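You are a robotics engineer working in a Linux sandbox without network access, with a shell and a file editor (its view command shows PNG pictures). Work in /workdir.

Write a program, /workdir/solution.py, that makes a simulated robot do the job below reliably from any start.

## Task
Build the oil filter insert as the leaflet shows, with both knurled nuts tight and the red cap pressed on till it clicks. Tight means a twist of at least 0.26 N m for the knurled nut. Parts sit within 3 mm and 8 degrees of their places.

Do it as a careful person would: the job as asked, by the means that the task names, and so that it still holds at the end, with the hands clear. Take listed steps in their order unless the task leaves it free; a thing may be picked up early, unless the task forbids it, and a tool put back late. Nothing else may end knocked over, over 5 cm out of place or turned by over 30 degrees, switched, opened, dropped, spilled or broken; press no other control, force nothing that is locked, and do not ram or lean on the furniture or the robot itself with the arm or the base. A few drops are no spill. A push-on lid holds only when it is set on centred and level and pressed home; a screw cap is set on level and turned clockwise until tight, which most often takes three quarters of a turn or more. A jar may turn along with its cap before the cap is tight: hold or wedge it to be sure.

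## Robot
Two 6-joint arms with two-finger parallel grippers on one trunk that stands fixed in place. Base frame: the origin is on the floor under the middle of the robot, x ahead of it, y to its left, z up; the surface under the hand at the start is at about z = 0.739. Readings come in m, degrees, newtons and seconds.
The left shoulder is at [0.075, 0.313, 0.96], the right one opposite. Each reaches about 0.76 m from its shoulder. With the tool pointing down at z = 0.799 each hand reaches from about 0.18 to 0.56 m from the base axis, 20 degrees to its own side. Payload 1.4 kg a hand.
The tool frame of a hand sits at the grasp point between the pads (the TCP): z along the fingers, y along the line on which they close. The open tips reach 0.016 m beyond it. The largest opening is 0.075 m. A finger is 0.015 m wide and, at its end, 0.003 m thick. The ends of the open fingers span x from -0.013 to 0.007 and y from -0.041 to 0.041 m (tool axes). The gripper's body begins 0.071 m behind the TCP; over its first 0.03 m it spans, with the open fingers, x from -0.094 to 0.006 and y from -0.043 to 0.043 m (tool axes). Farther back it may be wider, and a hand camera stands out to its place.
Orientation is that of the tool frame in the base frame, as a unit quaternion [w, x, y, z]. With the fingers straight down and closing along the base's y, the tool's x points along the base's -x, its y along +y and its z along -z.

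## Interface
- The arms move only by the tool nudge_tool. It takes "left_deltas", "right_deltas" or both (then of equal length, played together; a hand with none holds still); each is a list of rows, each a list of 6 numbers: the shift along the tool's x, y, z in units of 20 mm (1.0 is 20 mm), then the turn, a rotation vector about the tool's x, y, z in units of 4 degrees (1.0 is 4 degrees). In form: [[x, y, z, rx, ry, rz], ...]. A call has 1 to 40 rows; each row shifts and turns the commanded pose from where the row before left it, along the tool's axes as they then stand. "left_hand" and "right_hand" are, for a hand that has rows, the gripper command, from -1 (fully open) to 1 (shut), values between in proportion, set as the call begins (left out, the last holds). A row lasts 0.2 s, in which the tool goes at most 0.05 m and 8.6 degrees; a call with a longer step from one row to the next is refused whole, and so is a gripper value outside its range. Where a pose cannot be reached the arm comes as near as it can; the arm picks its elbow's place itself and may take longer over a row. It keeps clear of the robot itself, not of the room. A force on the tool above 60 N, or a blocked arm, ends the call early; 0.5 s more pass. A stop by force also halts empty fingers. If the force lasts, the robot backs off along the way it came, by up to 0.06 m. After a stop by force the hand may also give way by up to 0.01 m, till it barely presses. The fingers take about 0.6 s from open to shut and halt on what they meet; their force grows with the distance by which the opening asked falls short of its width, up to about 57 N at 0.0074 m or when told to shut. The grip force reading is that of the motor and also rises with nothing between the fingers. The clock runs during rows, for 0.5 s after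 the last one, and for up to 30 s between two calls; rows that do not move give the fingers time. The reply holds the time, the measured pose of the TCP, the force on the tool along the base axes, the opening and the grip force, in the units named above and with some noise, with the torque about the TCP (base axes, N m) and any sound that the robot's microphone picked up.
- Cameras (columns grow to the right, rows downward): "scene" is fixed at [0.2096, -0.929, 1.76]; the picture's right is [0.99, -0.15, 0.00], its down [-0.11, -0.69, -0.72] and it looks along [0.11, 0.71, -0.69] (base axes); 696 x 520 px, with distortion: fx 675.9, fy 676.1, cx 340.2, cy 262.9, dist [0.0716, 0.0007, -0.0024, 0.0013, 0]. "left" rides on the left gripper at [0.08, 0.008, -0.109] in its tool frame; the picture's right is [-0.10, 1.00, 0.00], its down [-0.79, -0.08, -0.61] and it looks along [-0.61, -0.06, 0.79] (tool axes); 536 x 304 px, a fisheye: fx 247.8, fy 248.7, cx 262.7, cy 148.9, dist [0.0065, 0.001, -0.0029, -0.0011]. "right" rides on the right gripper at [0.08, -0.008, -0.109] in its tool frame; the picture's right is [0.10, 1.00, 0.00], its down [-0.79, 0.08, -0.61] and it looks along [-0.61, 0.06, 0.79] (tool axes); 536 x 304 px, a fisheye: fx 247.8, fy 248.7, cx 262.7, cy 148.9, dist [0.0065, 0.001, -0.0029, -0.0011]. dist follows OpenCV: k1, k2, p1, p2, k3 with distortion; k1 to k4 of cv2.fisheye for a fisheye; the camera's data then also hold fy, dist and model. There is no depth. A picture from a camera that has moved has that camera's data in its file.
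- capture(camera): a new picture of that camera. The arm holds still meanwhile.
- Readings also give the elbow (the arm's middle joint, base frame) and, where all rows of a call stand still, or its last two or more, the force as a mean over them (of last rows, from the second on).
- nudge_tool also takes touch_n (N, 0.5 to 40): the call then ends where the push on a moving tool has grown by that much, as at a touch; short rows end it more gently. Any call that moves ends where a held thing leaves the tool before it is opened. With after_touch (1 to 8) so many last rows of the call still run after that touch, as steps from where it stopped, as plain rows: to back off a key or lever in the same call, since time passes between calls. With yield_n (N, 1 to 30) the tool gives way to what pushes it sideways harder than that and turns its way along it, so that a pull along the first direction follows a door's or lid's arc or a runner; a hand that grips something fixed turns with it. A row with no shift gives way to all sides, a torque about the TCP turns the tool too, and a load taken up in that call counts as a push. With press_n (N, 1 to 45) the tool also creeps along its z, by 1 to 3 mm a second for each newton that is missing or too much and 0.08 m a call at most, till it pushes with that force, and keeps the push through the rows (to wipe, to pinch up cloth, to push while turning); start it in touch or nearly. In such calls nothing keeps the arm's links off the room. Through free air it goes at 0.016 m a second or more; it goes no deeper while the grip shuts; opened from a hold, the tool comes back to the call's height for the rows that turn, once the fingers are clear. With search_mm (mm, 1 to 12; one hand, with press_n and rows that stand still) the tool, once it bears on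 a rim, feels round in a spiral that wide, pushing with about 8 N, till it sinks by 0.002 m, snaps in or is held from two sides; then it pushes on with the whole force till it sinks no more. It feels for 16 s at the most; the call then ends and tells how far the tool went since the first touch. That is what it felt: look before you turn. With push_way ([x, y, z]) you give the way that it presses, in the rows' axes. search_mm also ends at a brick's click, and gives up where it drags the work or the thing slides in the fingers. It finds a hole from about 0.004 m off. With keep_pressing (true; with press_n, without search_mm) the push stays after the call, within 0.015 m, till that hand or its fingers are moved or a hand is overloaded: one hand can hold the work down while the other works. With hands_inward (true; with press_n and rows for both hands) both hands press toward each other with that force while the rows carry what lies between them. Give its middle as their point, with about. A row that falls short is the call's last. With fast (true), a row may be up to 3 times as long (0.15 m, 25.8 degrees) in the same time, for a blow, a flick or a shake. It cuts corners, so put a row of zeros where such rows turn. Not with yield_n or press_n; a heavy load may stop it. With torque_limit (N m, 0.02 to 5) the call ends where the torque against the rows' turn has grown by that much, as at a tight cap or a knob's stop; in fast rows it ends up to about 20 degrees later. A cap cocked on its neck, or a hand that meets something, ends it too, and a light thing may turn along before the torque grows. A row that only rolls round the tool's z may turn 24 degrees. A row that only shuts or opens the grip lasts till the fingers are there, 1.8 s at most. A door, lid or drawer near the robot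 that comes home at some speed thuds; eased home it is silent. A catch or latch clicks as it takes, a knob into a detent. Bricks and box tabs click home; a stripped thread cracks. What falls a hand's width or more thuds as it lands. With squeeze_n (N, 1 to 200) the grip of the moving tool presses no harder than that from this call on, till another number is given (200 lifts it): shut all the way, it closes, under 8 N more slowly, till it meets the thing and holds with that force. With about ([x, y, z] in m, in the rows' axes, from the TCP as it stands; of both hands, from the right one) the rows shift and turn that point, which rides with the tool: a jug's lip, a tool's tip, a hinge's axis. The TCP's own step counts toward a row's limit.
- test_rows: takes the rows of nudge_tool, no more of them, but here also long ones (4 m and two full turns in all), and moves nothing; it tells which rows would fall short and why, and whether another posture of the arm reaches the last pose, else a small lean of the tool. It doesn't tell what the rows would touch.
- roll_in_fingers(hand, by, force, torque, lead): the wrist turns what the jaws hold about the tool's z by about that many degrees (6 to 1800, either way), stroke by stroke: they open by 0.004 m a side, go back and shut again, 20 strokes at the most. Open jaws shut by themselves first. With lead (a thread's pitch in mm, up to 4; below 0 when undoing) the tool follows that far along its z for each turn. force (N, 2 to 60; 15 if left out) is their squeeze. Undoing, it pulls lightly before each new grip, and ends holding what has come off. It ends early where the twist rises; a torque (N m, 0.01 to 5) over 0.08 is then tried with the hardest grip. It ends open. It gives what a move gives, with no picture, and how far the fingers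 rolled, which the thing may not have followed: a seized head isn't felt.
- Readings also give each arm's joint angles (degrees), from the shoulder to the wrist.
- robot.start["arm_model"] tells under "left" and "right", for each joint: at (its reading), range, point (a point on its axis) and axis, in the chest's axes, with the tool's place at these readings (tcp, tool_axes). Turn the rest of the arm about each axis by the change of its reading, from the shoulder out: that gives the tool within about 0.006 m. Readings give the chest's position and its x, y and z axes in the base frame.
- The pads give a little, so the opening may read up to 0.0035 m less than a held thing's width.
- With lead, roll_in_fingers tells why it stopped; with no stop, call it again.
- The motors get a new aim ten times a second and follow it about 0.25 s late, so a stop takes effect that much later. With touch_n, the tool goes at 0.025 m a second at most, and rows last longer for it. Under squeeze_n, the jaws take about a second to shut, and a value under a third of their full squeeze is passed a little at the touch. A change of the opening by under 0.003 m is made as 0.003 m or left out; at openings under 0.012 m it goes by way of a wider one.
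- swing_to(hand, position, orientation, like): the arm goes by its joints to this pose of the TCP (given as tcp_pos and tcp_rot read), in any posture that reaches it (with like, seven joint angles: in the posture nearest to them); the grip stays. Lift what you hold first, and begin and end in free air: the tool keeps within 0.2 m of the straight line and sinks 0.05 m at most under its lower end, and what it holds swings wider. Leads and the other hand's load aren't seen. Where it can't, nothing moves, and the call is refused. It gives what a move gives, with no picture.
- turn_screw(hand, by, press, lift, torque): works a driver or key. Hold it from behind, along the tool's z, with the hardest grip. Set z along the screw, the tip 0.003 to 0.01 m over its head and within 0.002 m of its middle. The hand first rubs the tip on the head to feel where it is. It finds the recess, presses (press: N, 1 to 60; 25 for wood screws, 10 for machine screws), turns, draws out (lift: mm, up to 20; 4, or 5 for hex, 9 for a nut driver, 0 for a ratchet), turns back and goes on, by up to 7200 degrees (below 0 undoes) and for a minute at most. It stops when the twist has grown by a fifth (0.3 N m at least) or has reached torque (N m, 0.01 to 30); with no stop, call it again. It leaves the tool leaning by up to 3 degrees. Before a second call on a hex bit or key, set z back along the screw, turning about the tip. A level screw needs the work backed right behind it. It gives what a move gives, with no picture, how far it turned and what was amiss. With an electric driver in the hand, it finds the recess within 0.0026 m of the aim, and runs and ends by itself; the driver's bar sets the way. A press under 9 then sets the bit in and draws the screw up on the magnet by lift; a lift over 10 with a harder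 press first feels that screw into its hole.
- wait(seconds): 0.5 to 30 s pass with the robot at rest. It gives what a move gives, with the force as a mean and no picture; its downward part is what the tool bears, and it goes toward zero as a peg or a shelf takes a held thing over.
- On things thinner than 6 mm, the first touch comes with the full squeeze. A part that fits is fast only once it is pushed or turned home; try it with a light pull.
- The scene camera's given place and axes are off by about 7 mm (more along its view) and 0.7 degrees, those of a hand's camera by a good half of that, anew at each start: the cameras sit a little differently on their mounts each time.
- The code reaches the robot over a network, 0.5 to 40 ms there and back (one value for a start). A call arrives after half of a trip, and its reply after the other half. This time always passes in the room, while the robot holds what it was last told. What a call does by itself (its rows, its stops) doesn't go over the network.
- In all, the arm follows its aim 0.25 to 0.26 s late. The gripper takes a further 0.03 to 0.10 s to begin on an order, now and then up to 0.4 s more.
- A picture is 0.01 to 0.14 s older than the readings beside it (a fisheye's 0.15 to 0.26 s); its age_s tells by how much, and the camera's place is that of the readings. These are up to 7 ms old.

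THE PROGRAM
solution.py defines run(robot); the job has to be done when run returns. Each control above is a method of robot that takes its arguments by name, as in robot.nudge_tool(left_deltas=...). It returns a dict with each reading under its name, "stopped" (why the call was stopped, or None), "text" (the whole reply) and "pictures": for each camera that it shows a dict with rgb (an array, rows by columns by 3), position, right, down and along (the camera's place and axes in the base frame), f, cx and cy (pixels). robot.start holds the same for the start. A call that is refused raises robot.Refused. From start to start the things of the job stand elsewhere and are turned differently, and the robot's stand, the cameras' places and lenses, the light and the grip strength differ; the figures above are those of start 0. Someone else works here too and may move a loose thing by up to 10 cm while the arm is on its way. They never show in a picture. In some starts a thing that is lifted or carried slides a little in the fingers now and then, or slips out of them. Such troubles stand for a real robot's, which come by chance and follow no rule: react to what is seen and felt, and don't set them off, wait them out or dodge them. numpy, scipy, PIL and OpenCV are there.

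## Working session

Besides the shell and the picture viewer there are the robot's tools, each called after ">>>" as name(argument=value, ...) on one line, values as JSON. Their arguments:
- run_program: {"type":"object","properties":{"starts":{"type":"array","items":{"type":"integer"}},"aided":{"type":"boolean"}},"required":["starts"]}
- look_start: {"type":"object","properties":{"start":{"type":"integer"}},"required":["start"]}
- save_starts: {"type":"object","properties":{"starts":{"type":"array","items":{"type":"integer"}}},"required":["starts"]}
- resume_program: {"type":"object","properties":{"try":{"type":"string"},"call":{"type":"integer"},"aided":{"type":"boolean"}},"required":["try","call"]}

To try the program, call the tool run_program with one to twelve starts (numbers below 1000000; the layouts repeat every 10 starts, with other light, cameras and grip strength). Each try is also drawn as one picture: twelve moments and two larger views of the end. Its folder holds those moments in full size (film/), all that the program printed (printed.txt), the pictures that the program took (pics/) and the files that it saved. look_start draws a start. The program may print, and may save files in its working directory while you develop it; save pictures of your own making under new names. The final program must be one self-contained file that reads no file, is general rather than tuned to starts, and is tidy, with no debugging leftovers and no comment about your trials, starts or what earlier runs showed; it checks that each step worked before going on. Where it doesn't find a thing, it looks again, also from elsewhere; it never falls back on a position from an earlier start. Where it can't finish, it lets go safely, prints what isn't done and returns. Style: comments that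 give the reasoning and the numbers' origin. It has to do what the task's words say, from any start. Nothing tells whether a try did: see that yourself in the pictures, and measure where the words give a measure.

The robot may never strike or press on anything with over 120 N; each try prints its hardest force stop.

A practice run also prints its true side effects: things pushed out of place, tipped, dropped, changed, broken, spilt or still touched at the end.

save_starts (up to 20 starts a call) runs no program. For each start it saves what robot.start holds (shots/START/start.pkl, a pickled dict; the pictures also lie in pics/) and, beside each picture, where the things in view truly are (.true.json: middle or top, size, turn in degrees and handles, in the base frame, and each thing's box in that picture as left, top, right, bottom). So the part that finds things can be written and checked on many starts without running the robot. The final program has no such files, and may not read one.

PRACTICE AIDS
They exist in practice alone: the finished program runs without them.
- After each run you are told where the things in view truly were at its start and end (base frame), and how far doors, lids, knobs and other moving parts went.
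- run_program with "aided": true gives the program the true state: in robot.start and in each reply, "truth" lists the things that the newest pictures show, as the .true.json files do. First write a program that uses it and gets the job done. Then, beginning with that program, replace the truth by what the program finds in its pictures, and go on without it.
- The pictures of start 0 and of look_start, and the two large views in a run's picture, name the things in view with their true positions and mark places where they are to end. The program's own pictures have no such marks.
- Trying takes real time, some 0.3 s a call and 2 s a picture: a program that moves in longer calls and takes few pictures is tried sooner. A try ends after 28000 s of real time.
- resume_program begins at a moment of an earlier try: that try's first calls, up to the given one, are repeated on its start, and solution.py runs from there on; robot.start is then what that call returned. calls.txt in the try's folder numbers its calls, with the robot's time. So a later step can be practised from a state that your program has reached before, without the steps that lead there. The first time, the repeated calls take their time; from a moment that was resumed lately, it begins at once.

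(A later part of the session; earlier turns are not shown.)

```bash
cd /workdir && cat src/f_arm.py src/g_space.py src/i_plan.py
```

```text
# ---------------------------------------------------------------- one arm

class Arm:
    """Moves one arm in the world. Postures q are joint readings, with the right arm's signs."""
    ROW_SHIFT, ROW_TURN = 28 * MM, 6 * DEG  # well inside a row's limits of 50 mm and 8.6 degrees
    # Friction lets a motor trail its aim by up to SLACK, and its gears let the link trail the
    # motor by up to LASH. Both were measured by moving the joints to and fro.
    SLACK = np.array([0.12, 0.3, 0.2, 0.17, 0.17, 0.15]) * DEG
    LASH = np.array([0.115, 0, 0, 0, 0.07, 0.04]) * DEG
    STIFFNESS = np.array([80, 80, 80, 10, 10, 10])  # N m per radian, from torque against deflection
    REST = 3  # still rows at the end of a move; with fewer the arm is still swinging when read

    def __init__(self, robot, name, world):
        self.robot, self.name, self.side = robot, name, 1 if name == "left" else -1
        self.foot = np.array(robot.start["chest position"]) + [0.06, 0.3 * self.side, 0]
        self.lash, self.opening = np.zeros(6), OPEN
        self.load = 0.0  # the upward force on the held thing that the aim allows for
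        self.read(robot.start)
        self.forget_aim()
        self.first_picture = robot.start["pictures"][name]
        mount = inv(self.read_pose) @ given_pose(self.first_picture)
        self.model = ArmModel(pose(self.foot - world), mount)
        self.held, self.grip = None, None  # the thing in the fingers, and its pose in the tool's frame

    def read(self, reply):
        """Takes in a reply. Joint angles and tool pose are both rounded, so they are merged."""
        self.reply = reply
        self.width = reply[self.name + "_width"]
        w, *xyz = reply[self.name + "_tcp_rot"]
        self.read_pose = pose(reply[self.name + "_tcp_pos"], Rotation.from_quat([*xyz, w]).as_matrix())
        q = np.delete(reply[self.name + "_joint angles"], 2) * DEG
        if self.side > 0:
            q = q * [-1, 1, 1, 1, -1, -1] + [0, 0, 0, 0, np.pi, 0]
        T, points, axes = chain(q)
        J = motion_per_joint(points, axes, T[:3, 3])
        rounding = np.diag(np.r_[[0.1 * MM] * 3, [0.04 * DEG] * 3] ** 2) / (0.035 * DEG) ** 2
        self.motors = q + J.T @ np.linalg.solve(J @ J.T + rounding, offset(self.read_pose, shifted(T, self.foot)))

    @property
    def q(self):
        return self.motors - self.lash

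    @property
    def lead(self):
        return self.slack + self.lash

    @property
    def tool(self):
        return self.model.tool(self.q)

    @property
    def carried(self):
        return self.tool @ self.grip

    def send(self, postures, opening=None, **options):
        """One row for each posture. Returns why the robot stopped early, if it did."""
        if opening is not None:
            self.opening = opening
            options[self.name + "_hand"] = float(np.clip(1 - 2 * opening / OPEN, -1, 1))
        for first in range(0, len(postures), 40):
            part = np.vstack([self.aim, postures[first:first + 40]])
            T = chain(part)[0]
            steps = inv(T[:-1]) @ T[1:]
            rows = np.c_[steps[:, :3, 3] / (20 * MM), rot_log(steps[:, :3, :3]) / (4 * DEG)]
            options[self.name + "_deltas"] = rows.round(5).tolist()
            before = self.motors
            self.read(self.robot.nudge_tool(**options))
            self.take_up(part, before)
            stopped = self.reply["stopped"]
            if stopped:
                self.forget_aim()
            if self.held and self.width < 5 * MM:
                raise Trouble(f"the {self.held.shape.name} slipped out of the fingers")
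            if stopped:
                return stopped
        return None

    def take_up(self, aims, before):
        """Keeps track of slack and lash along a path of aims, which moved the motors from before."""
        path = []
        for aim in aims[1:]:
            self.aim, self.slack = aim, np.clip(self.slack + aim - self.aim, -self.SLACK, self.SLACK)
            path.append(aim - self.slack)
        for step in np.diff([before, *(path - path[-1] + self.motors)], axis=0):
            self.lash = np.clip(self.lash + step, -self.LASH, self.LASH)

    def forget_aim(self):
        """After a stop, the robot aims at where the arm is."""
        self.aim, (self.slack, self.droop) = self.motors, np.zeros((2, 6))

    def strain(self, q):
        """How far the soft joints give way to the load at the posture q."""
        if not self.held:
            return np.zeros(6)
        T, points, axes = self.model.links(q)
        middle = point(T @ self.grip, self.held.shape.height / 2 * EZ)
        return motion_per_joint(points, axes, middle)[2] * self.load / self.STIFFNESS

    @property
    def meant(self):
        """The posture that the aim stands for; droop is by how much the arm misses it."""
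        return self.aim - self.lead - self.strain(self.q)

    @property
    def target(self):
        """Where the tool would be if nothing but the load acted on it."""
        return self.model.tool(self.meant - self.droop)

    def bear(self, load, step=1.0):
        """Takes up a load by step newtons a row, without moving. A load below 0 presses down."""
        rows, unloaded = int(abs(load - self.load) / step) + 2, self.aim - self.strain(self.q)
        self.load = load
        ramp = list(np.linspace(self.aim, unloaded + self.strain(self.q), rows))
        return self.send(ramp[1:] + ramp[-1:] * self.REST)

    def rest(self, rows=1, **options):
        return self.send([self.aim] * rows, **options)

    def rows_to(self, a, b):
        """Postures from a to b that start and end gently."""
        T = chain(np.linspace(a, b, 9))[0]
        steps = inv(T[:-1]) @ T[1:]
        count = 8 * max(norm(steps[:, :3, 3], axis=1).max() / self.ROW_SHIFT,
                        norm(rot_log(steps[:, :3, :3]), axis=1).max() / self.ROW_TURN)
        speed = np.r_[0.3, 0.7, np.ones(int(count)), 0.7, 0.3]
        return list(a + np.outer(np.cumsum(speed) / speed.sum(), b - a))

    def follow(self, corners, **options):
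        """Goes through free air by way of these postures."""
        corners = [self.aim, *(q + self.strain(q) for q in corners)]
        rows = [q for a, b in zip(corners, corners[1:]) for q in self.rows_to(a, b)]
        stopped = self.send(rows + rows[-1:] * self.REST, **options)
        if not stopped and abs(self.q - self.meant).max() > 4 * DEG:
            stopped = "the arm fell short"
            self.forget_aim()
        # The robot's own aim is not told, and rounding lets this copy of it drift.
        self.aim = self.aim + (0.1 if self.held else 0.4) * (self.q - self.meant)
        self.droop = self.meant - self.q
        return stopped

    def line(self, T, start, step):
        """Poses along the straight line from the pose start to T."""
        d = offset(T, start)
        count = int(max(norm(d[:3]) / step, norm(d[3:]) / self.ROW_TURN) + 0.999) or 1
        return [moved(start, d * k / count) for k in range(1, count + 1)]

    def trace(self, poses, **options):
        """Takes the tool through the poses, one a row, with the aim leading by the dead band."""
        q, room = self.model.joints(np.array([self.target, *poses]))
        if room[1:].min() < min(room[0], 0) - 1 * DEG:
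            raise Trouble(f"the {self.name} arm does not reach there")
        rows, lead, most = [], self.lead, self.SLACK + self.LASH
        for posture, step in zip(q[1:], np.diff(q, axis=0)):
            lead = np.clip(lead + 8 * step, -most, most)
            rows.append(self.meant + posture - q[0] + lead + self.strain(posture))
        return self.send(rows + rows[-1:] * self.REST, **options)

    def glide(self, T, step=8 * MM, **options):
        """Goes along a straight line to T, by at most step a row."""
        return self.trace(self.line(T, self.target, step), **options)

    def approach(self, T, legs, back=None):
        """Glides to T through free air. Every call ends half a millimetre off at random, so the
        droop is averaged over stops at these distances (mm) before T; going back would add slack."""
        back = unit(self.target[:3, 3] - T[:3, 3]) if back is None else back
        for count, left in enumerate((*legs, 0)):
            self.glide(shifted(T, back * left * MM))
            self.droop = self.droop + (self.meant - self.q - self.droop) / (1.4 + 0.5 * count)

    def view(self, picture):
        return View(picture, self.model.camera(self.q), hand_blockers(self.width, self.model.mount))

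    def look(self):
        """A new picture. It is a quarter of a second old, so the arm first stands that long."""
        self.read(self.robot.wait(seconds=0.5))
        return self.view(self.robot.capture(camera=self.name)["pictures"][self.name])

    def balls(self, q, width, loaded=True):
        """The hand, the arm's links and the held thing as balls in the world, for each posture."""
        T, points, _ = self.model.links(q)
        own = hand_balls(width)
        if self.held and loaded:
            load = self.held.shape.balls
            own = np.vstack([own, np.c_[apply(self.grip, load[:, :3]), load[:, 3]]])
        centres = np.concatenate([apply(T, own[:, :3]), LINK_BALLS @ points[..., 1:5, :]], -2)
        return centres, np.r_[own[:, 3], [45 * MM] * len(LINK_BALLS)]


# Balls on the links, as blends of shoulder, elbow, wrist and the hand's hub.
LINK_BALLS = np.vstack([np.linspace([0.4, 0.6, 0, 0], [0, 1, 0, 0], 2),
                        np.linspace([0, 0.8, 0.2, 0], [0, 0, 1, 0], 5), [0, 0, 0.5, 0.5]])


# ---------------------------------------------------------------- clearance and routes

def post_gaps(centres, radii, posts):
    """The least gap between each set of balls (sets x balls x 3) and each post, up to 4 cm."""
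    gaps = np.full((len(centres), len(posts)), 40 * MM)
    x, y, z = np.moveaxis(centres.astype(np.float32), -1, 0)
    reach = (radii + 40 * MM).astype(np.float32)
    for k, (px, py, yaw, length, width, radius, top) in enumerate(posts.tolist()):
        size = reach + (radius + np.hypot(length, width))
        i, j = np.nonzero((z - reach < top) & (abs(x - px) < size) & (abs(y - py) < size))
        if len(i):
            dx, dy, up = x[i, j] - px, y[i, j] - py, z[i, j] - top
            u = abs(dx * np.cos(yaw) + dy * np.sin(yaw)) - length
            v = abs(dy * np.cos(yaw) - dx * np.sin(yaw)) - width
            out = corner_gap(u, v) - radius
            np.minimum.at(gaps[:, k], i, corner_gap(out, up) - radii[j])
    return gaps


def corner_gap(u, v):
    return np.hypot(np.maximum(u, 0), np.maximum(v, 0)) + np.minimum(np.maximum(u, v), 0)


class Space:
    """The room that an arm has among the posts and beside the other arm."""
    APART = 30 * MM  # the robot stops short of its own limbs at about half of this

    def __init__(self, arm, posts, other=None, loaded=True):
        self.arm, self.posts, self.other, self.loaded = arm, posts, other, loaded
        self.others = None
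        if other:
            centres, radii = other.balls(other.q, other.width)
            self.others = centres[radii > 7 * MM], radii[radii > 7 * MM] + self.APART

    def beside(self, thing):
        return Space(self.arm, np.vstack([self.posts, thing.shape.posts(thing.T)]), self.other, False)

    def gaps(self, q, width):
        """For each posture: the gap to each post, under the fingers, under the rest, to the other arm."""
        centres, radii = self.arm.balls(q, width, self.loaded)
        under = centres[..., 2] - radii
        fingers = 2 * len(FINGER_BALLS)
        apart = np.full(len(q), 40 * MM)
        if self.others:
            big = radii > 7 * MM
            between = cdist(centres[:, big].reshape(-1, 3), self.others[0]) - self.others[1]
            apart = (between.min(1).reshape(len(q), -1) - radii[big]).min(1)
        return np.c_[post_gaps(centres, radii, self.posts), under[:, :fingers].min(1),
                     under[:, fingers:].min(1), apart]

    def clearance(self, q, width):
        return self.gaps(np.atleast_2d(q), width).min(1)

    def route(self, goal, width, rng):
        """Corner postures of a short clear way to goal, as wide as can be had, or None.

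        Near its two ends the way may be as tight as these ends are."""
        ends = np.array([self.arm.q, goal])
        tight = self.clearance(ends, width) - 2 * MM

        def advance(a, b):
            """How much of the straight leg from a to b is clear (0 to 1)."""
            leg = np.linspace(a, b, int(stride(a, b) / (8 * MM)) + 3)[1:]
            wanted = np.minimum((tight + 0.1 * stride(leg[:, None], ends)).min(1), margin * MM)
            return np.logical_and.accumulate(self.clearance(leg, width) >= wanted).mean()

        for count, margin in ((100, 14), (250, 9), (700, 5)):
            way = joined_trees(ends, self.cloud(ends, count, rng), advance)
            if way:
                return shortened(shortened(way[::-1], advance)[::-1], advance)[1:]
        return None

    def cloud(self, ends, count, rng):
        """Postures straight above and behind the two ends, and count more about the way between."""
        poses = [shifted(T, (up * EZ - back * unit(T[:3, 2] * [1, 1, 0])) * MM)
                 for back, up in grid([0, 30, 90], [170, 100, 45]) for T in self.arm.model.tool(ends)]
        T = self.arm.model.tool(ends[0] + np.outer(rng.uniform(-0.3, 1.3, count).clip(0, 1), ends[1] - ends[0]))
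        size = rng.uniform(0.3, 1, (count, 1))
        shift = rng.uniform([-0.16, -0.1, -0.03], [0.05, 0.1, 0.25], (count, 3)) * size
        swing = Rotation.from_rotvec(rng.normal([0, -0.2, 0], [0.2, 0.3, 0.4], (count, 3)) * size)
        q, room = self.arm.model.joints(np.vstack([poses, pose(T[:, :3, 3] + shift, swing.as_matrix() @ T[:, :3, :3])]))
        return q[room > 1 * DEG]


def stride(a, b):
    """About how far the hand goes between two postures."""
    return norm((a - b) * [0.55, 0.5, 0.45, 0.28, 0.22, 0.14], axis=-1)


def joined_trees(ends, cloud, advance):
    """Grows a tree of clear legs from each end, by turns toward the cloud and toward each other."""
    def grow(tree, target):
        branch = tree[np.argmin(stride(np.array([branch[-1] for branch in tree]), target))]
        share = advance(branch[-1], target)
        if share > 0:
            branch = branch + [branch[-1] + (target - branch[-1]) * (1 if share == 1 else 0.8 * share)]
            tree.append(branch)
        return branch, share == 1

    trees = [[[end]] for end in ends]
    for target, side in itertools.product([ends[1], *cloud], (0, 1)):
        branch, _ = grow(trees[side], target)
        other, met = grow(trees[1 - side], branch[-1])
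        if met:
            return (branch + other[-2::-1])[::1 - 2 * side]
    return None


def shortened(way, advance):
    """The way with each corner put as far along it as a clear leg reaches."""
    marks = [way[0]] + [q for a, b in zip(way, way[1:]) for q in np.linspace(a, b, int(stride(a, b) / 0.06) + 2)[1:]]
    kept = [0]
    while kept[-1] < len(marks) - 1:
        at = kept[-1]
        kept.append(next((k for k in range(len(marks) - 1, at + 1, -1) if advance(marks[at], marks[k]) == 1), at + 1))
    return [marks[k] for k in kept]


# ---------------------------------------------------------------- choosing grasps
# A grasp is given by the height along the part, the lean from its axis, and the spin about it.

LEANS, SPINS = np.arange(0, 66, 5) * DEG, np.arange(48) * 7.5 * DEG
WIDE, NARROW = 6.5 * MM, 4 * MM  # gap between each open finger and the part: on taking, on letting go


def grasp_poses(shape):
    """Tool poses in the part's frame (holds x leans x spins)."""
    poses = []
    for hold in shape.holds:
        # Near its top, a part is taken by the middle of the finger's tip; lower down, by the whole pad.
        ahead = 8 * MM if hold > shape.height - 16 * MM else 2 * MM
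        tip = (16 * MM - ahead) * np.cos(LEANS) + 5 * MM * np.sin(LEANS)
        height = np.maximum(hold, shape.floor + tip + 2.5 * MM)
        poses.append(pose(height[:, None, None] * EZ, attitude(SPINS, LEANS[:, None])) @ pose([MM, 0, -ahead]))
    return np.array(poses)


def discomfort(gaps, room):
    """0 with 6 mm to spare all round and 10 degrees at each joint; about 1 for each that is used up."""
    cost = (np.clip(1 - gaps / (6 * MM), 0, None) ** 2).sum(-1) + np.clip(1 - room / (10 * DEG), 0, None) ** 2
    return np.where((gaps.min(-1) > 0.5 * MM) & (room > 0), cost, np.inf)


def rate_poses(space, tools, rise, opening, leeway=0.0):
    """The cost of each tool pose, from which the tool also has to go straight up by rise."""
    q, room = space.arm.model.joints(tools)
    room = np.minimum(room, space.arm.model.joints(shifted(tools, rise * EZ))[1])
    cost = np.full(room.shape, np.inf)
    if (room > 0).any():
        q = q[room > 0]
        # The wrist is calibrated best about its middle.
        twist = 0.04 * ((q[:, 4] - np.pi / 2) ** 2 + q[:, 5] ** 2)
        cost[room > 0] = discomfort(space.gaps(q, opening) + leeway, room[room > 0]) + twist
    return cost


def rate_grasps(space, thing, gap):
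    """The cost of each grasp on a thing where it is, or where it is to go."""
    shape = thing.shape
    space = space.beside(thing)
    return np.array([rate_poses(space, thing.T @ tools, thing.depth + FREE, shape.width_at(hold) + 2 * gap)
                     for hold, tools in zip(shape.holds, grasp_poses(shape))])


FREE = 8 * MM  # how far above its seat's mouth a part begins and ends its way


def best_grasp(shape, taking, leaving):
    """The cost and the index of the grasp that suits both taking and leaving a part best."""
    alike = round(2 * np.pi / shape.period) if shape.period else len(SPINS)
    leaving = np.tile(leaving.reshape(*leaving.shape[:2], alike, -1).min(2), alike)
    # A steep hand sees the part's foot and hardly sags. A low hold gives that foot a short
    # lever, and leaves a part that slides some length to slide on.
    holds = shape.holds[:, None, None]
    cost = taking + leaving + (LEANS[:, None] - 15 * DEG) ** 2 + 4 * holds + 0.2 * (holds > shape.height - 20 * MM)
    return cost.min(), np.unravel_index(cost.argmin(), cost.shape)


def way_out(space, T, opening):
    """A pose straight behind or above T at which the open fingers are well clear of everything."""
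    start = space.clearance(space.arm.model.joints(T)[0], opening)[0]
    lengths, options = np.arange(5, 101, 5) * MM, []
    for up, back in ((1, 0), (1, 1), (0, 1), (-0.4, 1)):
        poses = shifted(T, lengths[:, None] * unit(up * EZ - back * T[:3, 2]))
        q, room = space.arm.model.joints(poses)
        gaps = space.clearance(q, opening)
        open_way = np.logical_and.accumulate((room > 0) & (gaps > min(start, 4 * MM) - MM))
        merit = np.minimum(gaps, 15 * MM) - 0.1 * abs(lengths - 45 * MM) + 0.01 * np.minimum(room, 5 * DEG)
        options += zip(merit[open_way], poses[open_way])
    if not options:
        raise Trouble("the hand has no way out")
    return max(options, key=lambda option: option[0])[1]
```

```bash
cd /workdir && cat src/h_bench.py src/b_vision.py
```

```text
# ---------------------------------------------------------------- the bench as the robot knows it

WORK_AREA = ((-0.25, -0.46), (0.22, 0.495))  # the part of the bench that belongs to this job


class Bench:
    """Both arms, what they have found on the bench, and the ways of looking at it."""
    FIRST_GUESS = np.array([0.53, 0.07, 0.737])  # the middle of the bench's work area, in the robot's frame
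    ABOVE_ALL = 0.2  # the tallest part in its rack is 0.167 high

    def __init__(self, robot):
        self.rng = np.random.default_rng(0)
        self.arms = [Arm(robot, name, self.FIRST_GUESS) for name in ("left", "right")]
        self.things = [Thing(BASE, np.eye(4)), Thing(BASE_FOOT, np.eye(4))]
        self.things += [Thing(ROD, upright([*place, DISC_TOP])) for place in ROD_PLACES]
        self.views = []
        # Until the bench has been looked over, the hands stay above all of it and short of its back.
        self.fences = np.vstack([post((0, 0), 2.0, self.ABOVE_ALL), post((0.6, 0), 0, 0.5, (0.5, 2))])

    def other(self, arm):
        return self.arms[arm is self.arms[0]]

    def posts(self, arm, without=()):
        stand = arm.model.stand
        # The robot's own platform is 0.24 x 0.84 m and ends 0.067 m under the shoulders.
        platform = post(point(stand, [-0.02, -0.3 * arm.side, 0]), 20 * MM, stand[2, 3] - 0.05,
                        (0.12, 0.42), yaw_of(stand))
        return np.vstack([platform, self.fences] + [t.shape.posts(t.T) for t in self.standing(without)])

    def standing(self, without=()):
        return [t for t in self.things if t not in without and all(t is not arm.held for arm in self.arms)]

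    def space(self, arm, without=()):
        return Space(arm, self.posts(arm, without), self.other(arm))

    def go(self, arm, goal, opening=None):
        """Takes the arm to a posture. The fingers change to opening at whichever end has room."""
        space = self.space(arm)
        early = opening if opening and space.clearance(arm.q, opening) > 10 * MM else None
        corners = space.route(goal, early or arm.width, self.rng)
        if corners is None:
            raise Trouble(f"the {arm.name} arm finds no clear way")
        stopped = arm.follow(corners, opening=early)
        if stopped:
            raise Trouble(f"the {arm.name} arm was stopped: {stopped}")
        if opening != early:
            arm.rest(3, opening=opening)

    def outlooks(self, arm, low, high, count=4000):
        """Postures with the tool between the corners low and high, turned in many ways."""
        place = self.rng.uniform(low, high, (count, 3))
        away = place - arm.model.stand[:3, 3]
        swing, lean, roll = self.rng.uniform([-60, 0, -50], [60, 65, 50], (count, 3)).T * DEG
        R = attitude(np.arctan2(away[:, 1], away[:, 0]) + swing, lean) @ turn(2, roll)
        q, room = arm.model.joints(pose(place, R))
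        return q[room > 4 * DEG]

    def roomy(self, arm, q):
        return q[self.space(arm).clearance(q, OPEN) > 20 * MM]

    def in_sight(self, arm, q, points, border=12):
        """Which points the hand's camera would have in its picture at each posture, and from how far."""
        lens = View(arm.first_picture, np.eye(4), hand_blockers(arm.width, arm.model.mount))
        seen = apply(inv(arm.model.camera(q)), points)
        sight = lens.framed(lens.pixels(seen), border)
        sight[sight] = lens.sees(seen[sight])
        return sight, norm(seen, axis=-1)

    def columns(self, without=()):
        """All that can hide something from a camera."""
        for arm in self.arms:
            if arm.held:
                arm.held.T = arm.tool @ arm.grip
        return np.vstack([t.shape.columns(shifted(t.T, -2 * MM * EZ), MM) for t in self.things if t not in without])

    def sight_base(self, arm, view):
        """Improves the arm's model, and with it the view's pose, where the view shows the base."""
        prior, columns = arm.model.base_belief(arm.q), self.columns()
        doubt = np.sqrt(np.diag(np.linalg.inv(prior)))[:3].max()
        start = coarse_base(view, min(3 * doubt + 6 * MM, 0.15)) if doubt > 2 * MM else np.eye(4)
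        fit = Fit([view], lambda v, T: BASE.outline(v, T, carry_columns(T, columns)), np.eye(4), prior, start,
                  (7, 5, 3, 2, 1.5, 1.5) if doubt > 2 * MM else (3, 2, 1.5, 1.5))
        if fit.count < 60 or fit.support < 0.6:
            return False
        arm.model.add_base(arm.q, view.T, fit)
        view.T = arm.model.camera(arm.q)
        return True

    def sight_fingers(self, arm, views):
        """The fingers in the hand's own pictures tell how its camera sits."""
        own = [View(view.picture, arm.model.mount) for view in views]
        outline = lambda view, T: carried(T, finger_outline(arm.width))
        side = np.arange(-12, 13) * MM
        start, _ = best_shift(own[:3], outline, np.eye(4), grid(side, side, side[::2]))
        fit = Fit(own, outline, np.eye(4), belief(6 * MM, 0.6 * DEG), start)
        if fit.support < 0.5:
            raise Trouble(f"the {arm.name} camera does not show the fingers")
        arm.model.add_fingers(arm.model.mount, fit)

    def calibrate(self, arm, wanted=9):
        """Looks at the base from the postures that tell the most about the arm."""
        views = []
        for _ in range(3 * wanted):
            # Until the base has been seen, its place is in doubt by a hand's width.
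            rim = ring(80 * MM, 8, DISC_TOP) * (1 if views else [1.6, 2, 1])
            q = self.outlooks(arm, [-0.3, -0.35, 0.23], [0.06, 0.35, 0.36], 20000)
            eye = arm.model.camera(q)[:, :3, 3] - DISC_TOP * EZ
            q = q[(norm(eye, axis=1) < 0.43) & (eye[:, 2] > 0.58 * norm(eye, axis=1))]
            q = self.roomy(arm, q[np.argsort(-self.in_sight(arm, q, rim)[0].sum(1))[:80]])
            q = q[:50 if views else 1]
            gain = [arm.model.news(posture) - stride(posture, arm.q) for posture in q]
            self.go(arm, q[np.argmax(gain)])
            view = arm.look()
            if self.sight_base(arm, view):
                views.append((arm.q, view))
            if len(views) == wanted:
                break
        else:
            raise Trouble(f"the {arm.name} camera does not find the base")
        self.sight_fingers(arm, [view for _, view in views])
        for q, view in views:
            view.T = arm.model.camera(q)
            self.views.append(view)

    def survey(self, arm, spots, times=2, most=8):
        """Takes pictures until each of the spots has been seen that many times from near by."""
        seen = np.zeros(len(spots))
        for view in self.views:
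            seen += view.sees(spots, self.columns()) & (norm(spots - view.eye, axis=1) < 0.45)
        low, high = spots[:, 1].min() - 0.1, spots[:, 1].max() + 0.1
        q = self.roomy(arm, self.outlooks(arm, [-0.32, low, 0.23], [0.08, high, 0.34]))
        sight, far = self.in_sight(arm, q, spots)
        sight &= (far < 0.45) & (arm.model.camera(q)[:, 2:3, 3] - spots[:, 2] > 0.55 * far)
        eyes = arm.model.camera(q)[:, :3, 3]
        for _ in range(most):
            gain = sight @ np.maximum(times - seen, 0) ** 2
            if gain.max() < 0.02 * len(spots):
                break
            best = np.argmax(gain * (1 - 0.3 * stride(q, arm.q)))
            self.go(arm, q[best])
            view = arm.look()
            self.sight_base(arm, view)
            self.views.append(view)
            seen += sight[best]
            sight[norm(eyes - eyes[best], axis=1) < 60 * MM] = False

    def find(self, shape, views, count=1, zone=WORK_AREA):
        """Adds to the things up to count more of this shape that stand upright in the zone."""
        columns, found = self.columns(), []
        face = shape.edges[abs(shape.edges[:, 2] - shape.face) < MM]
        yaws = np.arange(0, shape.period + 1e-6, 1.25 * MM / norm(face[:, :2], axis=1).max())
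        on_bench = belief([3 * MM, 3 * MM, 0.3 * MM], [1e-4, 1e-4, 3 * DEG if shape.period else 1e-4])
        for T in Chart(views, *zone, shape.face, columns).matches(face, yaws, count + 4, shape.paint):
            near = [view for view in views if norm(view.eye - T[:3, 3]) < 0.48]
            fit = Fit(near, lambda v, T: shape.outline(v, T, columns), T, on_bench, windows=(3, 2, 1.5))
            others = np.vstack([t.shape.posts(t.T) for t in self.standing()])
            free = post_gaps(fit.T[None, None, :3, 3], np.array([shape.radius]), others).min() > -3 * MM
            if len(found) < count and free and fit.support > 0.5 and shape.tint(near, fit.T, columns) > 0.55:
                found.append(Thing(shape, fit.T))
                self.things.append(found[-1])
        return found

    def take_stock(self):
        """Finds the racks with what they hold, the loose parts, and the leaflet behind them."""
        for rack in self.find(RACK, self.views, 2) + self.find(HOLDER, self.views):
            self.things += [Thing(shape, rack.T @ pose(np.array(place) * MM), depth * MM)
                            for shape, place, depth in STOWAGE[rack.shape]]
        for shape, count in ((PLATE, 1), (GEAR, 1), (BUSH, 1), (NUT, 2), (CAP, 1)):
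            self.find(shape, self.views, count)
        # The leaflet is 0.42 m wide and leans back by 25 degrees or more: a flight of steps covers it.
        foot = line_edge(-0.21 * EY, 0.21 * EY, EX)
        T = Chart(self.views, (0.04, -0.45), (0.3, 0.45), 0, self.columns()).matches(
            foot, np.arange(-25, 25, 0.4) * DEG, 1)[0]
        steps = [post(point(T, [0.2 + 0.02 * k, 0, 0]), 0, 0.043 * (k + 1), (0.2, 0.215), yaw_of(T)) for k in range(7)]
        # Left and right of the work area lie the things of other jobs, the taller ones toward the back.
        (_, right), (_, left) = WORK_AREA
        self.fences = np.vstack(steps + [post((x, y), 0, top, (0.25, 0.3))
                                         for y in (right - 0.28, left + 0.31) for x, top in ((0, 0.04), (0.31, 0.15))])

    def stand_aside(self, arm):
        place = arm.model.stand[:3, 3] * [1, 1, 0] + [0.27, 0.17 * arm.side, 0.3]
        goal = arm.model.joints(pose(place, attitude(30 * DEG * arm.side, 25 * DEG)))[0]
        if abs(goal - arm.q).max() > 3 * DEG:
            self.go(arm, goal)

    def get_ready(self):
        for arm in self.arms:
            place = arm.tool[:3, 3]
            arm.glide(pose([*place[:2], max(place[2], 0.26)], attitude(0, 12 * DEG)), 20 * MM, opening=OPEN)
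        for arm in self.arms:
            self.stand_aside(arm)
        for arm in self.arms:
            self.calibrate(arm)
            if arm is self.arms[0]:
                other = self.other(arm)
                other.model.given_stand = pose(point(arm.model.stand, other.foot - arm.foot))
                other.model.solve()
            ys = np.arange(0, 0.5, 0.04) * arm.side
            self.survey(arm, grid(np.arange(-0.24, 0.17, 0.04), ys, [0.015]))
            self.stand_aside(arm)

# ---------------------------------------------------------------- pictures

def sample(image, uv):
    """Bilinear reading of an image at any array of pixel positions."""
    flat = uv.reshape(-1, 2).astype(np.float32)
    rows = np.zeros((-(-max(len(flat), 1) // 512) * 512, 2), np.float32)
    rows[:len(flat)] = flat
    out = cv2.remap(image, rows.reshape(-1, 512, 2), None, cv2.INTER_LINEAR,
                    borderMode=cv2.BORDER_REPLICATE)
    return out.reshape((-1,) + image.shape[2:])[:len(flat)].reshape(uv.shape[:-1] + image.shape[2:])


def given_pose(picture):
    U, _, V = np.linalg.svd(np.array([picture["right"], picture["down"], picture["along"]]).T)
    return pose(picture["position"], U @ V)


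class View:
    """A picture with its camera's pose T, and the convex pieces of the hand that block it."""

    def __init__(self, picture, T, blockers=()):
        self.picture, self.T, self.blockers = picture, T, blockers
        self.focus = np.array([picture["f"], picture["fy"]])
        self.middle = np.array([picture["cx"], picture["cy"]])
        self.dist = np.array(picture["dist"])
        # Blur spreads light, not grey values: only in linear light does an edge stay in place.
        self.light = (np.asarray(picture["rgb"], np.float32) / 255) ** np.float32(2.2)
        self.size = np.array(self.light.shape[1::-1])
        self._slopes = None

    @property
    def eye(self):
        return self.T[:3, 3]

    def pixels(self, P):
        """Where points show, by the fisheye model of OpenCV."""
        X = (P - self.eye) @ self.T[:3, :3]
        r = np.hypot(X[..., 0], X[..., 1]) + 1e-12
        t = np.arctan2(r, X[..., 2])
        s, k = np.minimum(t * t, 2.0), self.dist
        xy = X[..., :2] * (t * (1 + s * (k[0] + s * (k[1] + s * (k[2] + s * k[3])))) / r)[..., None]
        return xy * self.focus + self.middle

    def pixel_rates(self, P):
        """Pixels of the points, and how they move per metre (n x 2 x 3)."""
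        uv = self.pixels(P)
        return uv, np.stack([(self.pixels(P + 1e-5 * e) - uv) * 1e5 for e in np.eye(3)], -1)

    def framed(self, uv, border=2.0):
        inside = ((uv > border) & (uv < self.size - 1 - border)).all(-1)
        return inside & (norm(uv - self.size / 2, axis=-1) < self.size[0] / 2 - border)  # black corners

    def slopes(self):
        """Relative change of each colour per pixel, across and down (rows x columns x 3 x 2)."""
        if self._slopes is None:
            soft = cv2.GaussianBlur(self.light, (0, 0), 0.8)
            level = cv2.GaussianBlur(self.light, (0, 0), 1.5) + DARKNESS
            self._slopes = [cv2.Sobel(soft, -1, *d, scale=1 / 8) / level for d in ((1, 0), (0, 1))]
        return self._slopes

    def sees(self, P, columns=()):
        """Which points are in the picture and not behind the hand or one of the columns."""
        free = self.framed(self.pixels(P))
        way = self.eye - P
        for planes in self.blockers:
            planes = planes @ inv(self.T)
            start, rate = P @ planes[:, :3].T + planes[:, 3], way @ planes[:, :3].T
            cut = -start / np.where(abs(rate) < 1e-9, 1e-9, rate)
            enter = np.where(rate <= -1e-9, cut, 0).max(1, initial=0)
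            free &= enter >= np.where(rate > -1e-9, cut, 1).min(1, initial=1)
        if len(columns):
            free &= ~pierces(P, way, np.asarray(columns)).any(1)
        return free


DARKNESS = 0.012  # linear light below which a picture is mostly grain


def pierces(P, way, columns):
    """Whether the stretch from P to P + way runs through each column (foot, axis, height, radius)."""
    foot, axis, height, radius = columns[:, :3], columns[:, 3:6], columns[:, 6], columns[:, 7]
    rel = P[:, None] - foot
    z, dz = (rel * axis).sum(-1), way @ axis.T
    dz = np.where(abs(dz) < 1e-9, 1e-9, dz)
    a = (way * way).sum(-1)[:, None] - dz * dz + 1e-12
    b = (rel * way[:, None]).sum(-1) - z * dz
    square = b * b - a * ((rel * rel).sum(-1) - z * z - radius ** 2)
    root = np.sqrt(np.maximum(square, 0))
    enter = np.maximum(np.maximum((-b - root) / a, np.minimum(-z / dz, (height - z) / dz)), 0)
    leave = np.minimum(np.minimum((-b + root) / a, np.maximum(-z / dz, (height - z) / dz)), 1)
    return (square > 0) & (enter < leave)


# An outline is an array with a row for each point on an edge: its place (3), the edge's
# direction (3), the direction out of the thing (3), and whether it is brighter outside (1),
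# darker (-1) or may be either (0).

def circle_edge(radius, z, centre=(0, 0), brighter=0, pitch=2 * MM):
    out = ring(1.0, int(np.clip(2 * np.pi * radius / pitch, 12, 90)))
    return np.c_[out * radius + [*centre, z], np.cross(EZ, out), out, np.full(len(out), brighter)]


def line_edge(a, b, out, brighter=0, pitch=2.5 * MM):
    a, b = np.asarray(a, float), np.asarray(b, float)
    count = int(np.clip(norm(b - a) / pitch, 2, 30))
    t = (np.arange(count)[:, None] + 0.5) / count
    return np.c_[a + t * (b - a), np.tile(np.r_[unit(b - a), out, brighter], (count, 1))]


def box_edge(half, z, brighter=0, pitch=2.5 * MM):
    corners = np.array([[1, 1, 0], [-1, 1, 0], [-1, -1, 0], [1, -1, 0], [1, 1, 0]]) * [*half, 0] + z * EZ
    return np.vstack([line_edge(a, b, np.cross(unit(b - a), EZ), brighter, pitch)
                      for a, b in zip(corners, corners[1:])])


def carried(T, outline):
    R = T[:3, :3].T
    return np.c_[apply(T, outline[:, :3]), outline[:, 3:6] @ R, outline[:, 6:9] @ R, outline[:, 9]]


def carry_columns(T, columns):
    return np.c_[apply(T, columns[:, :3]), columns[:, 3:6] @ T[:3, :3].T, columns[:, 6:]]


def across(view, outline):
    """Pixels of an outline, its outward normals in the picture, and the pixels' rates."""
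    uv, rates = view.pixel_rates(outline[:, :3])
    along = unit((rates @ outline[:, 3:6, None])[..., 0])
    normal = np.c_[-along[:, 1], along[:, 0]]
    outward = ((rates @ outline[:, 6:9, None])[..., 0] * normal).sum(1)
    return uv, normal * np.where(outward < 0, -1, 1)[:, None], rates


def find_edges(view, outline, window):
    """How many pixels outside of each outline point the picture's edge lies, how surely (0 to 1),
    and how many pixels the point moves that way per metre."""
    uv, normal, rates = across(view, outline)
    steps = np.arange(-window - 3, window + 3.01, 0.5)
    line = uv[:, None] + normal[:, None] * steps[:, None]
    beside = (normal[:, ::-1] * [1, -1])[:, None] * 0.8
    profile = sum(sample(view.light, line + k * beside) for k in (-1, 0, 1)) / 3
    level = profile.mean(1, keepdims=True)
    level = (level + level.mean(2, keepdims=True)) / 2 + DARKNESS
    slope = 2 * gaussian_filter1d(profile / level, 1.5, axis=1, order=1)
    size = np.sqrt((slope ** 2).mean(2))
    peak = (size[:, 1:-1] > size[:, :-2]) & (size[:, 1:-1] >= size[:, 2:])
    peak &= (slope.mean(2)[:, 1:-1] * outline[:, 9:] >= 0) & (abs(steps[1:-1]) <= window)
    # A step of a tenth in brightness gives 0.04 a pixel, which is just above grain and wood figure.
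    sure = size[:, 1:-1] ** 2 / (size[:, 1:-1] ** 2 + 0.05 ** 2) * peak
    best = (sure * size[:, 1:-1] ** 0.5 * np.exp(-(steps[1:-1] / window) ** 2)).argmax(1)
    row = np.arange(len(uv))
    a, b, c = (size[row, best + k] for k in range(3))
    found = steps[best + 1] + 0.25 * np.clip((a - c) / np.minimum(a - 2 * b + c, -1e-9), -2, 2)
    return found, sure[row, best], (normal[:, :, None] * rates).sum(1)


def edge_strength(view, uv, normal, brighter):
    """0 to 1: how clear an edge with this normal the picture has at each pixel position."""
    gx, gy = (sample(s, uv) for s in view.slopes())
    nx, ny = normal[..., :1].astype(np.float32), normal[..., 1:].astype(np.float32)
    slope, cross = gx * nx + gy * ny, gy * nx - gx * ny
    size = np.maximum((slope ** 2 - 2 * cross ** 2).mean(-1), 0)
    return size / (size + 0.07 ** 2) * (slope.mean(-1) * brighter >= 0) * view.framed(uv)


def best_shift(views, outline_of, T, shifts):
    """T moved by the one of the shifts at which its outline meets the most edges."""
    total, count = np.zeros(len(shifts)), 0
    for view in views:
        outline = outline_of(view, T)
        outline = outline[::len(outline) // 120 + 1]
        if len(outline):
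            _, normal, _ = across(view, outline)
            uv = view.pixels(outline[:, :3] + shifts[:, None])
            total += edge_strength(view, uv, normal, outline[:, 9]).sum(1)
            count += len(outline)
    return shifted(T, shifts[total.argmax()]), total.max() / max(count, 1)


class Fit:
    """Lays an outline on the edges in the views, starting at the pose start.

    outline_of(view, T) gives the visible outline; prior is the inverse covariance (6 x 6) of the
    pose about expected. Afterwards T is the pose, support the share of the outline that has an
    edge within a pixel, and H and g are the normal equations of the pictures alone at T.
    """
    PIXEL = 0.45  # neighbouring points err together, so this is about twice their scatter

    def __init__(self, views, outline_of, expected, prior, start=None, windows=(5, 3, 2, 1.5, 1.5)):
        self.T = expected if start is None else start
        self.H, self.g, self.support, self.count = np.zeros((6, 6)), np.zeros(6), 0.0, 0
        for window in windows:
            rows = []
            for view in views:
                outline = outline_of(view, self.T)
                if len(outline):
                    found, sure, rate = find_edges(view, outline, window)
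                    rows.append(np.c_[found, sure, rate, np.cross(outline[:, :3] - self.T[:3, 3], rate)])
            if not rows:
                return
            rows = np.vstack(rows)
            found, sure, J = rows[:, 0], rows[:, 1], rows[:, 2:]
            pull, step = prior @ offset(expected, self.T), np.zeros(6)
            for scale in np.linspace(0.8, 0.4, 5) * window:
                weight = sure / (1 + ((found - J @ step) / scale) ** 2) ** 2 / self.PIXEL ** 2
                self.H = J.T @ (J * weight[:, None])
                step = np.linalg.solve(self.H + prior, J.T @ (weight * found) + pull)
            self.T = moved(self.T, step)
            left = found - J @ step
            self.g = J.T @ (weight * left)
            self.count, self.support = len(left), float((sure * (abs(left) < 1)).mean())
        self.spread = np.sqrt(np.diag(np.linalg.inv(self.H + prior)))


def belief(shift, tilt, R=np.eye(3)):
    """Inverse covariance of a pose from its spreads along and about the axes R."""
    P = np.zeros((6, 6))
    P[:3, :3] = R / np.broadcast_to(shift, 3) ** 2 @ R.T
    P[3:, 3:] = R / np.broadcast_to(tilt, 3) ** 2 @ R.T
    return P


class Chart:
    """The views laid flat on the level plane at height z and averaged.

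    Only what lies at that height falls on the same spot in all of them. An edge is kept as a
    complex number with twice its normal's angle, so that it adds up whichever side is brighter.
    """
    STEP, BLOCK = 1.25 * MM, 4  # a pixel covers 1.4 mm of the bench from 0.35 m

    def __init__(self, views, low, high, z, columns=()):
        axes = [np.arange(a, b, self.STEP * self.BLOCK) for a, b in zip(low, high)]
        self.corner = np.array(low) - self.STEP * (self.BLOCK - 1) / 2
        spots = grid(*axes, [z])
        fine = lambda a: cv2.resize(a.reshape(*map(len, axes), -1).astype(np.float32), None,
                                    fx=self.BLOCK, fy=self.BLOCK)
        self.edges, self.colour, total = 0j, 0.0, 0.5  # a spot that only one view shows counts for less
        for view in views:
            way = view.eye - spots
            weight = fine(view.sees(spots, columns) * np.clip(way[:, 2] * 0.4 ** 3 / norm(way, axis=1) ** 4, 0, 2))
            flat = np.log(cv2.GaussianBlur(sample(view.light, fine(view.pixels(spots))), (0, 0), 0.6) + DARKNESS)
            slope = (cv2.Scharr(flat, -1, 0, 1) + 1j * cv2.Scharr(flat, -1, 1, 0)) / 32
            edge = (slope * slope).mean(2)
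            self.edges += weight * edge / (abs(edge) + 0.08 ** 2)
            self.colour += weight[..., None] * flat
            total += weight
        self.edges /= total
        self.colour /= total[..., None]

    def matches(self, outline, yaws, count, paint=None):
        """The upright poses on the bench at which a level outline meets the most edges.

        paint is (spots, hue): at these spots, the logarithms of the colour times hue should make 1.
        """
        outline = outline[::len(outline) // 150 + 1]
        pad = int(norm(outline[:, :2], axis=1).max() / self.STEP) + 2
        spots, hue = paint or (np.zeros((1, 3)), np.zeros(3))
        edges, tint = np.pad(self.edges, pad), np.pad(np.clip(self.colour @ hue, 0, 1), pad)
        rows, columns = self.edges.shape

        def mean_at(field, points, weights):
            cells = pad + np.round(points[:, :2] / self.STEP).astype(int)
            return sum(field[i:i + rows, j:j + columns] * weight
                       for (i, j), weight in zip(cells, weights.tolist())).real / len(cells)

        best, best_yaw = np.zeros((2, rows, columns))
        for yaw in yaws:
            turned = carried(upright((0, 0, 0), yaw), outline)
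            score = mean_at(edges, turned, (turned[:, 6] - 1j * turned[:, 7]) ** 2)
            score += mean_at(tint, spots @ turn(2, yaw).T, np.ones(len(spots)))
            best_yaw[score > best] = yaw
            best = np.maximum(best, score)
        cells = np.argwhere(best == maximum_filter(best, 2 * max(pad // 2, 6) + 1))
        cells = cells[np.argsort(-best[tuple(cells.T)])[:count]]
        return [upright([*(self.corner + cell * self.STEP), 0], best_yaw[tuple(cell)]) for cell in cells]
```

```bash
cd /workdir && cat dev/build.sh && dev/build.sh dev/main_a.py; python3 -c "import solution" && cat src/e_model.py && cat dev/rec.py
```

```text
#!/bin/bash
# usage: build.sh [dev main]
cd /workdir; cat src/*.py > dev/lib.py; cp dev/lib.py solution.py
[ -n "$1" ] && cat dev/common.py dev/$1 >> solution.py
python3 -m py_compile solution.py && wc -l solution.py
1602 solution.py

# ---------------------------------------------------------------- calibration

class ArmModel:
    """Where an arm's tool and camera truly are in the world, given its joint readings.

    Unknown are the arm's stand (6), the zero of each joint (6), the camera's place on the tool (6)
    and the sag of the pitch joints (3). They are fitted to sightings of the base and the fingers.
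    """
    SPREAD = np.r_[[60 * MM] * 2, 12 * MM, [0.5 * DEG] * 2, 6 * DEG, [3 * DEG] * 6,
                   [5 * MM] * 3, [0.6 * DEG] * 3, [1.5 * DEG] * 3]
    PLAY = 0.07 * DEG  # what stays unexplained at each joint, from one posture to the next

    def __init__(self, stand, mount):
        self.given_stand, self.given_mount = stand, mount
        self.x, self.sightings, self.fingers = np.zeros(21), [], []
        self.trim, self.trim_at = np.zeros(6), np.zeros(6)
        self.solve()

    def bend(self, q):
        """True joint angles less their readings. The trim only holds near where it was seen."""
        bend = self.x[6:12] + self.trim * np.exp(-((q - self.trim_at) ** 2).sum(-1, keepdims=True)
                                                 / (12 * DEG) ** 2)
        bend[..., 1:4] += self.x[18:] * sag_levers(q)
        return bend

    def links(self, q):
        T, points, axes = chain(q + self.bend(q))
        return self.stand @ T, apply(self.stand, points), axes @ self.stand[:3, :3].T

    def tool(self, q):
        return self.links(q)[0]

    def camera(self, q):
        return self.tool(q) @ self.mount

    def joints(self, T):
        """The readings at which the tool is at T, and the room that the joints then have."""
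        true = joints_for(inv(self.stand) @ T)
        q = true - self.bend(true - self.x[6:12])
        return q, np.minimum(joint_room(q), (true[..., 2] - STRETCHED) / 3)

    def rates(self, q):
        """How the base would seem to move with each unknown (6 x 21), and the covariance of
        that motion which comes from the joints' play."""
        T, points, axes = self.links(q)
        joints = motion_per_joint(points, axes, 0)
        frames = ((np.eye(3), self.stand[:3, 3]), (T[:3, :3], point(T, self.mount[:3, 3])))
        stand, mount = (np.c_[np.vstack([R, 0 * R]), motion_per_joint(at, R.T, 0)] for R, at in frames)
        J = np.c_[stand, joints, mount, joints[:, 1:4] * sag_levers(q)]
        return J, joints @ joints.T * self.PLAY ** 2

    def base_belief(self, q):
        J, play = self.rates(q)
        return np.linalg.inv(J @ self.covariance @ J.T + 2 * play + np.eye(6) * 1e-8)

    def news(self, q):
        """How much a sighting of the base from q would tell."""
        J, play = self.rates(q)
        play += np.eye(6) * 1e-7
        return np.linalg.slogdet(J @ self.covariance @ J.T + play)[1] - np.linalg.slogdet(play)[1]

    def add_base(self, q, camera, fit):
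        self.sightings.append((q, inv(camera) @ fit.T, fit.H, fit.g))
        self.solve()

    def add_fingers(self, camera, fit):
        self.fingers.append((inv(camera) @ fit.T, fit.H, fit.g))
        self.solve()

    def solve(self):
        self.trim = np.zeros(6)
        for _ in range(3):
            self.stand = moved(self.given_stand, self.x[:6])
            self.mount = moved(self.given_mount, self.x[12:18])
            A = np.diag(self.SPREAD ** -2)
            b = A @ self.x
            for seen, H, g in self.fingers:
                J = np.c_[np.zeros((6, 12)), np.eye(6), np.zeros((6, 3))]
                J[:3, 15:18] = np.cross(np.eye(3), -self.mount[:3, 3]).T
                soft = np.linalg.inv(np.eye(6) + H @ FINGER_DOUBT)
                A += J.T @ soft @ H @ J
                b += J.T @ soft @ (H @ offset(self.mount @ seen, np.eye(4)) + g)
            for q, seen, H, g in self.sightings:
                J, play = self.rates(q)
                soft = np.linalg.inv(np.eye(6) + H @ play)
                pull = soft @ (H @ offset(self.camera(q) @ seen, np.eye(4)) + g)
                A += J.T @ soft @ H @ J
                b += J.T @ pull
            self.covariance = np.linalg.inv(A)
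            self.x = self.x - self.covariance @ b
        if self.sightings:
            self.trim, self.trim_at = -self.PLAY ** 2 * J[:, 6:12].T @ pull, q


FINGER_DOUBT = np.diag(np.r_[0.3 * MM, 0.2 * MM, 0.7 * MM, [0.25 * DEG] * 3] ** 2)


def coarse_base(view, reach):
    """The base's rough pose, at most reach from the world's origin, by its nine dark holes."""
    holes = np.c_[np.vstack([SOCKETS, [0, 0]]), np.full(9, DISC_TOP)]
    radii = np.array([0, 1, 1, 1, 1]) * np.r_[[12.5] * 8, 20][:, None] * MM
    spots = holes[:, None] + radii[..., None] * ring(1.0, 4)[[0, 0, 1, 2, 3]]
    side = np.arange(-reach, reach + MM, 3 * MM)
    shifts = grid(side, side, [0.0])
    grey = cv2.GaussianBlur(view.light.mean(2), (0, 0), 1.2) + DARKNESS
    best = (-np.inf, None)
    for yaw, nearer in itertools.product(np.arange(-15, 16, 5) * DEG, (-0.08, 0, 0.08)):
        T = upright(nearer * view.eye, yaw)
        light = sample(grey, view.pixels(apply(T, spots) + shifts[:, None, None]))
        score = np.clip(1 - light[..., 0] / np.sort(light[..., 1:])[..., 1], -0.5, 1).mean(1)
        if score.max() > best[0]:
            best = (score.max(), shifted(T, shifts[score.argmax()]))
    return best[1]
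import pickle,time,numpy as np
class Rec:
    """proxy that counts and logs the calls"""
    def __init__(s,robot,n=0): s._r=robot;s.start=robot.start;s.Refused=robot.Refused;s.n=n;s.log=[]
    def __getattr__(s,k):
        if k.startswith('_'): raise AttributeError(k)
        f=getattr(s._r,k)
        def call(**a):
            r=f(**a);s.n+=1
            s.log.append((s.n,k,a,{x:y for x,y in r.items() if x!='pictures'}));return r
        return callcat: dev/dev/main_a.py: No such file or directory
```

```bash
cd /workdir && dev/build.sh main_a.py; python3 -c "import solution; print(solution.run)"; rm -f log.txt
```

```text
1630 solution.py
<function run at 0x7fe44d2be020>
```

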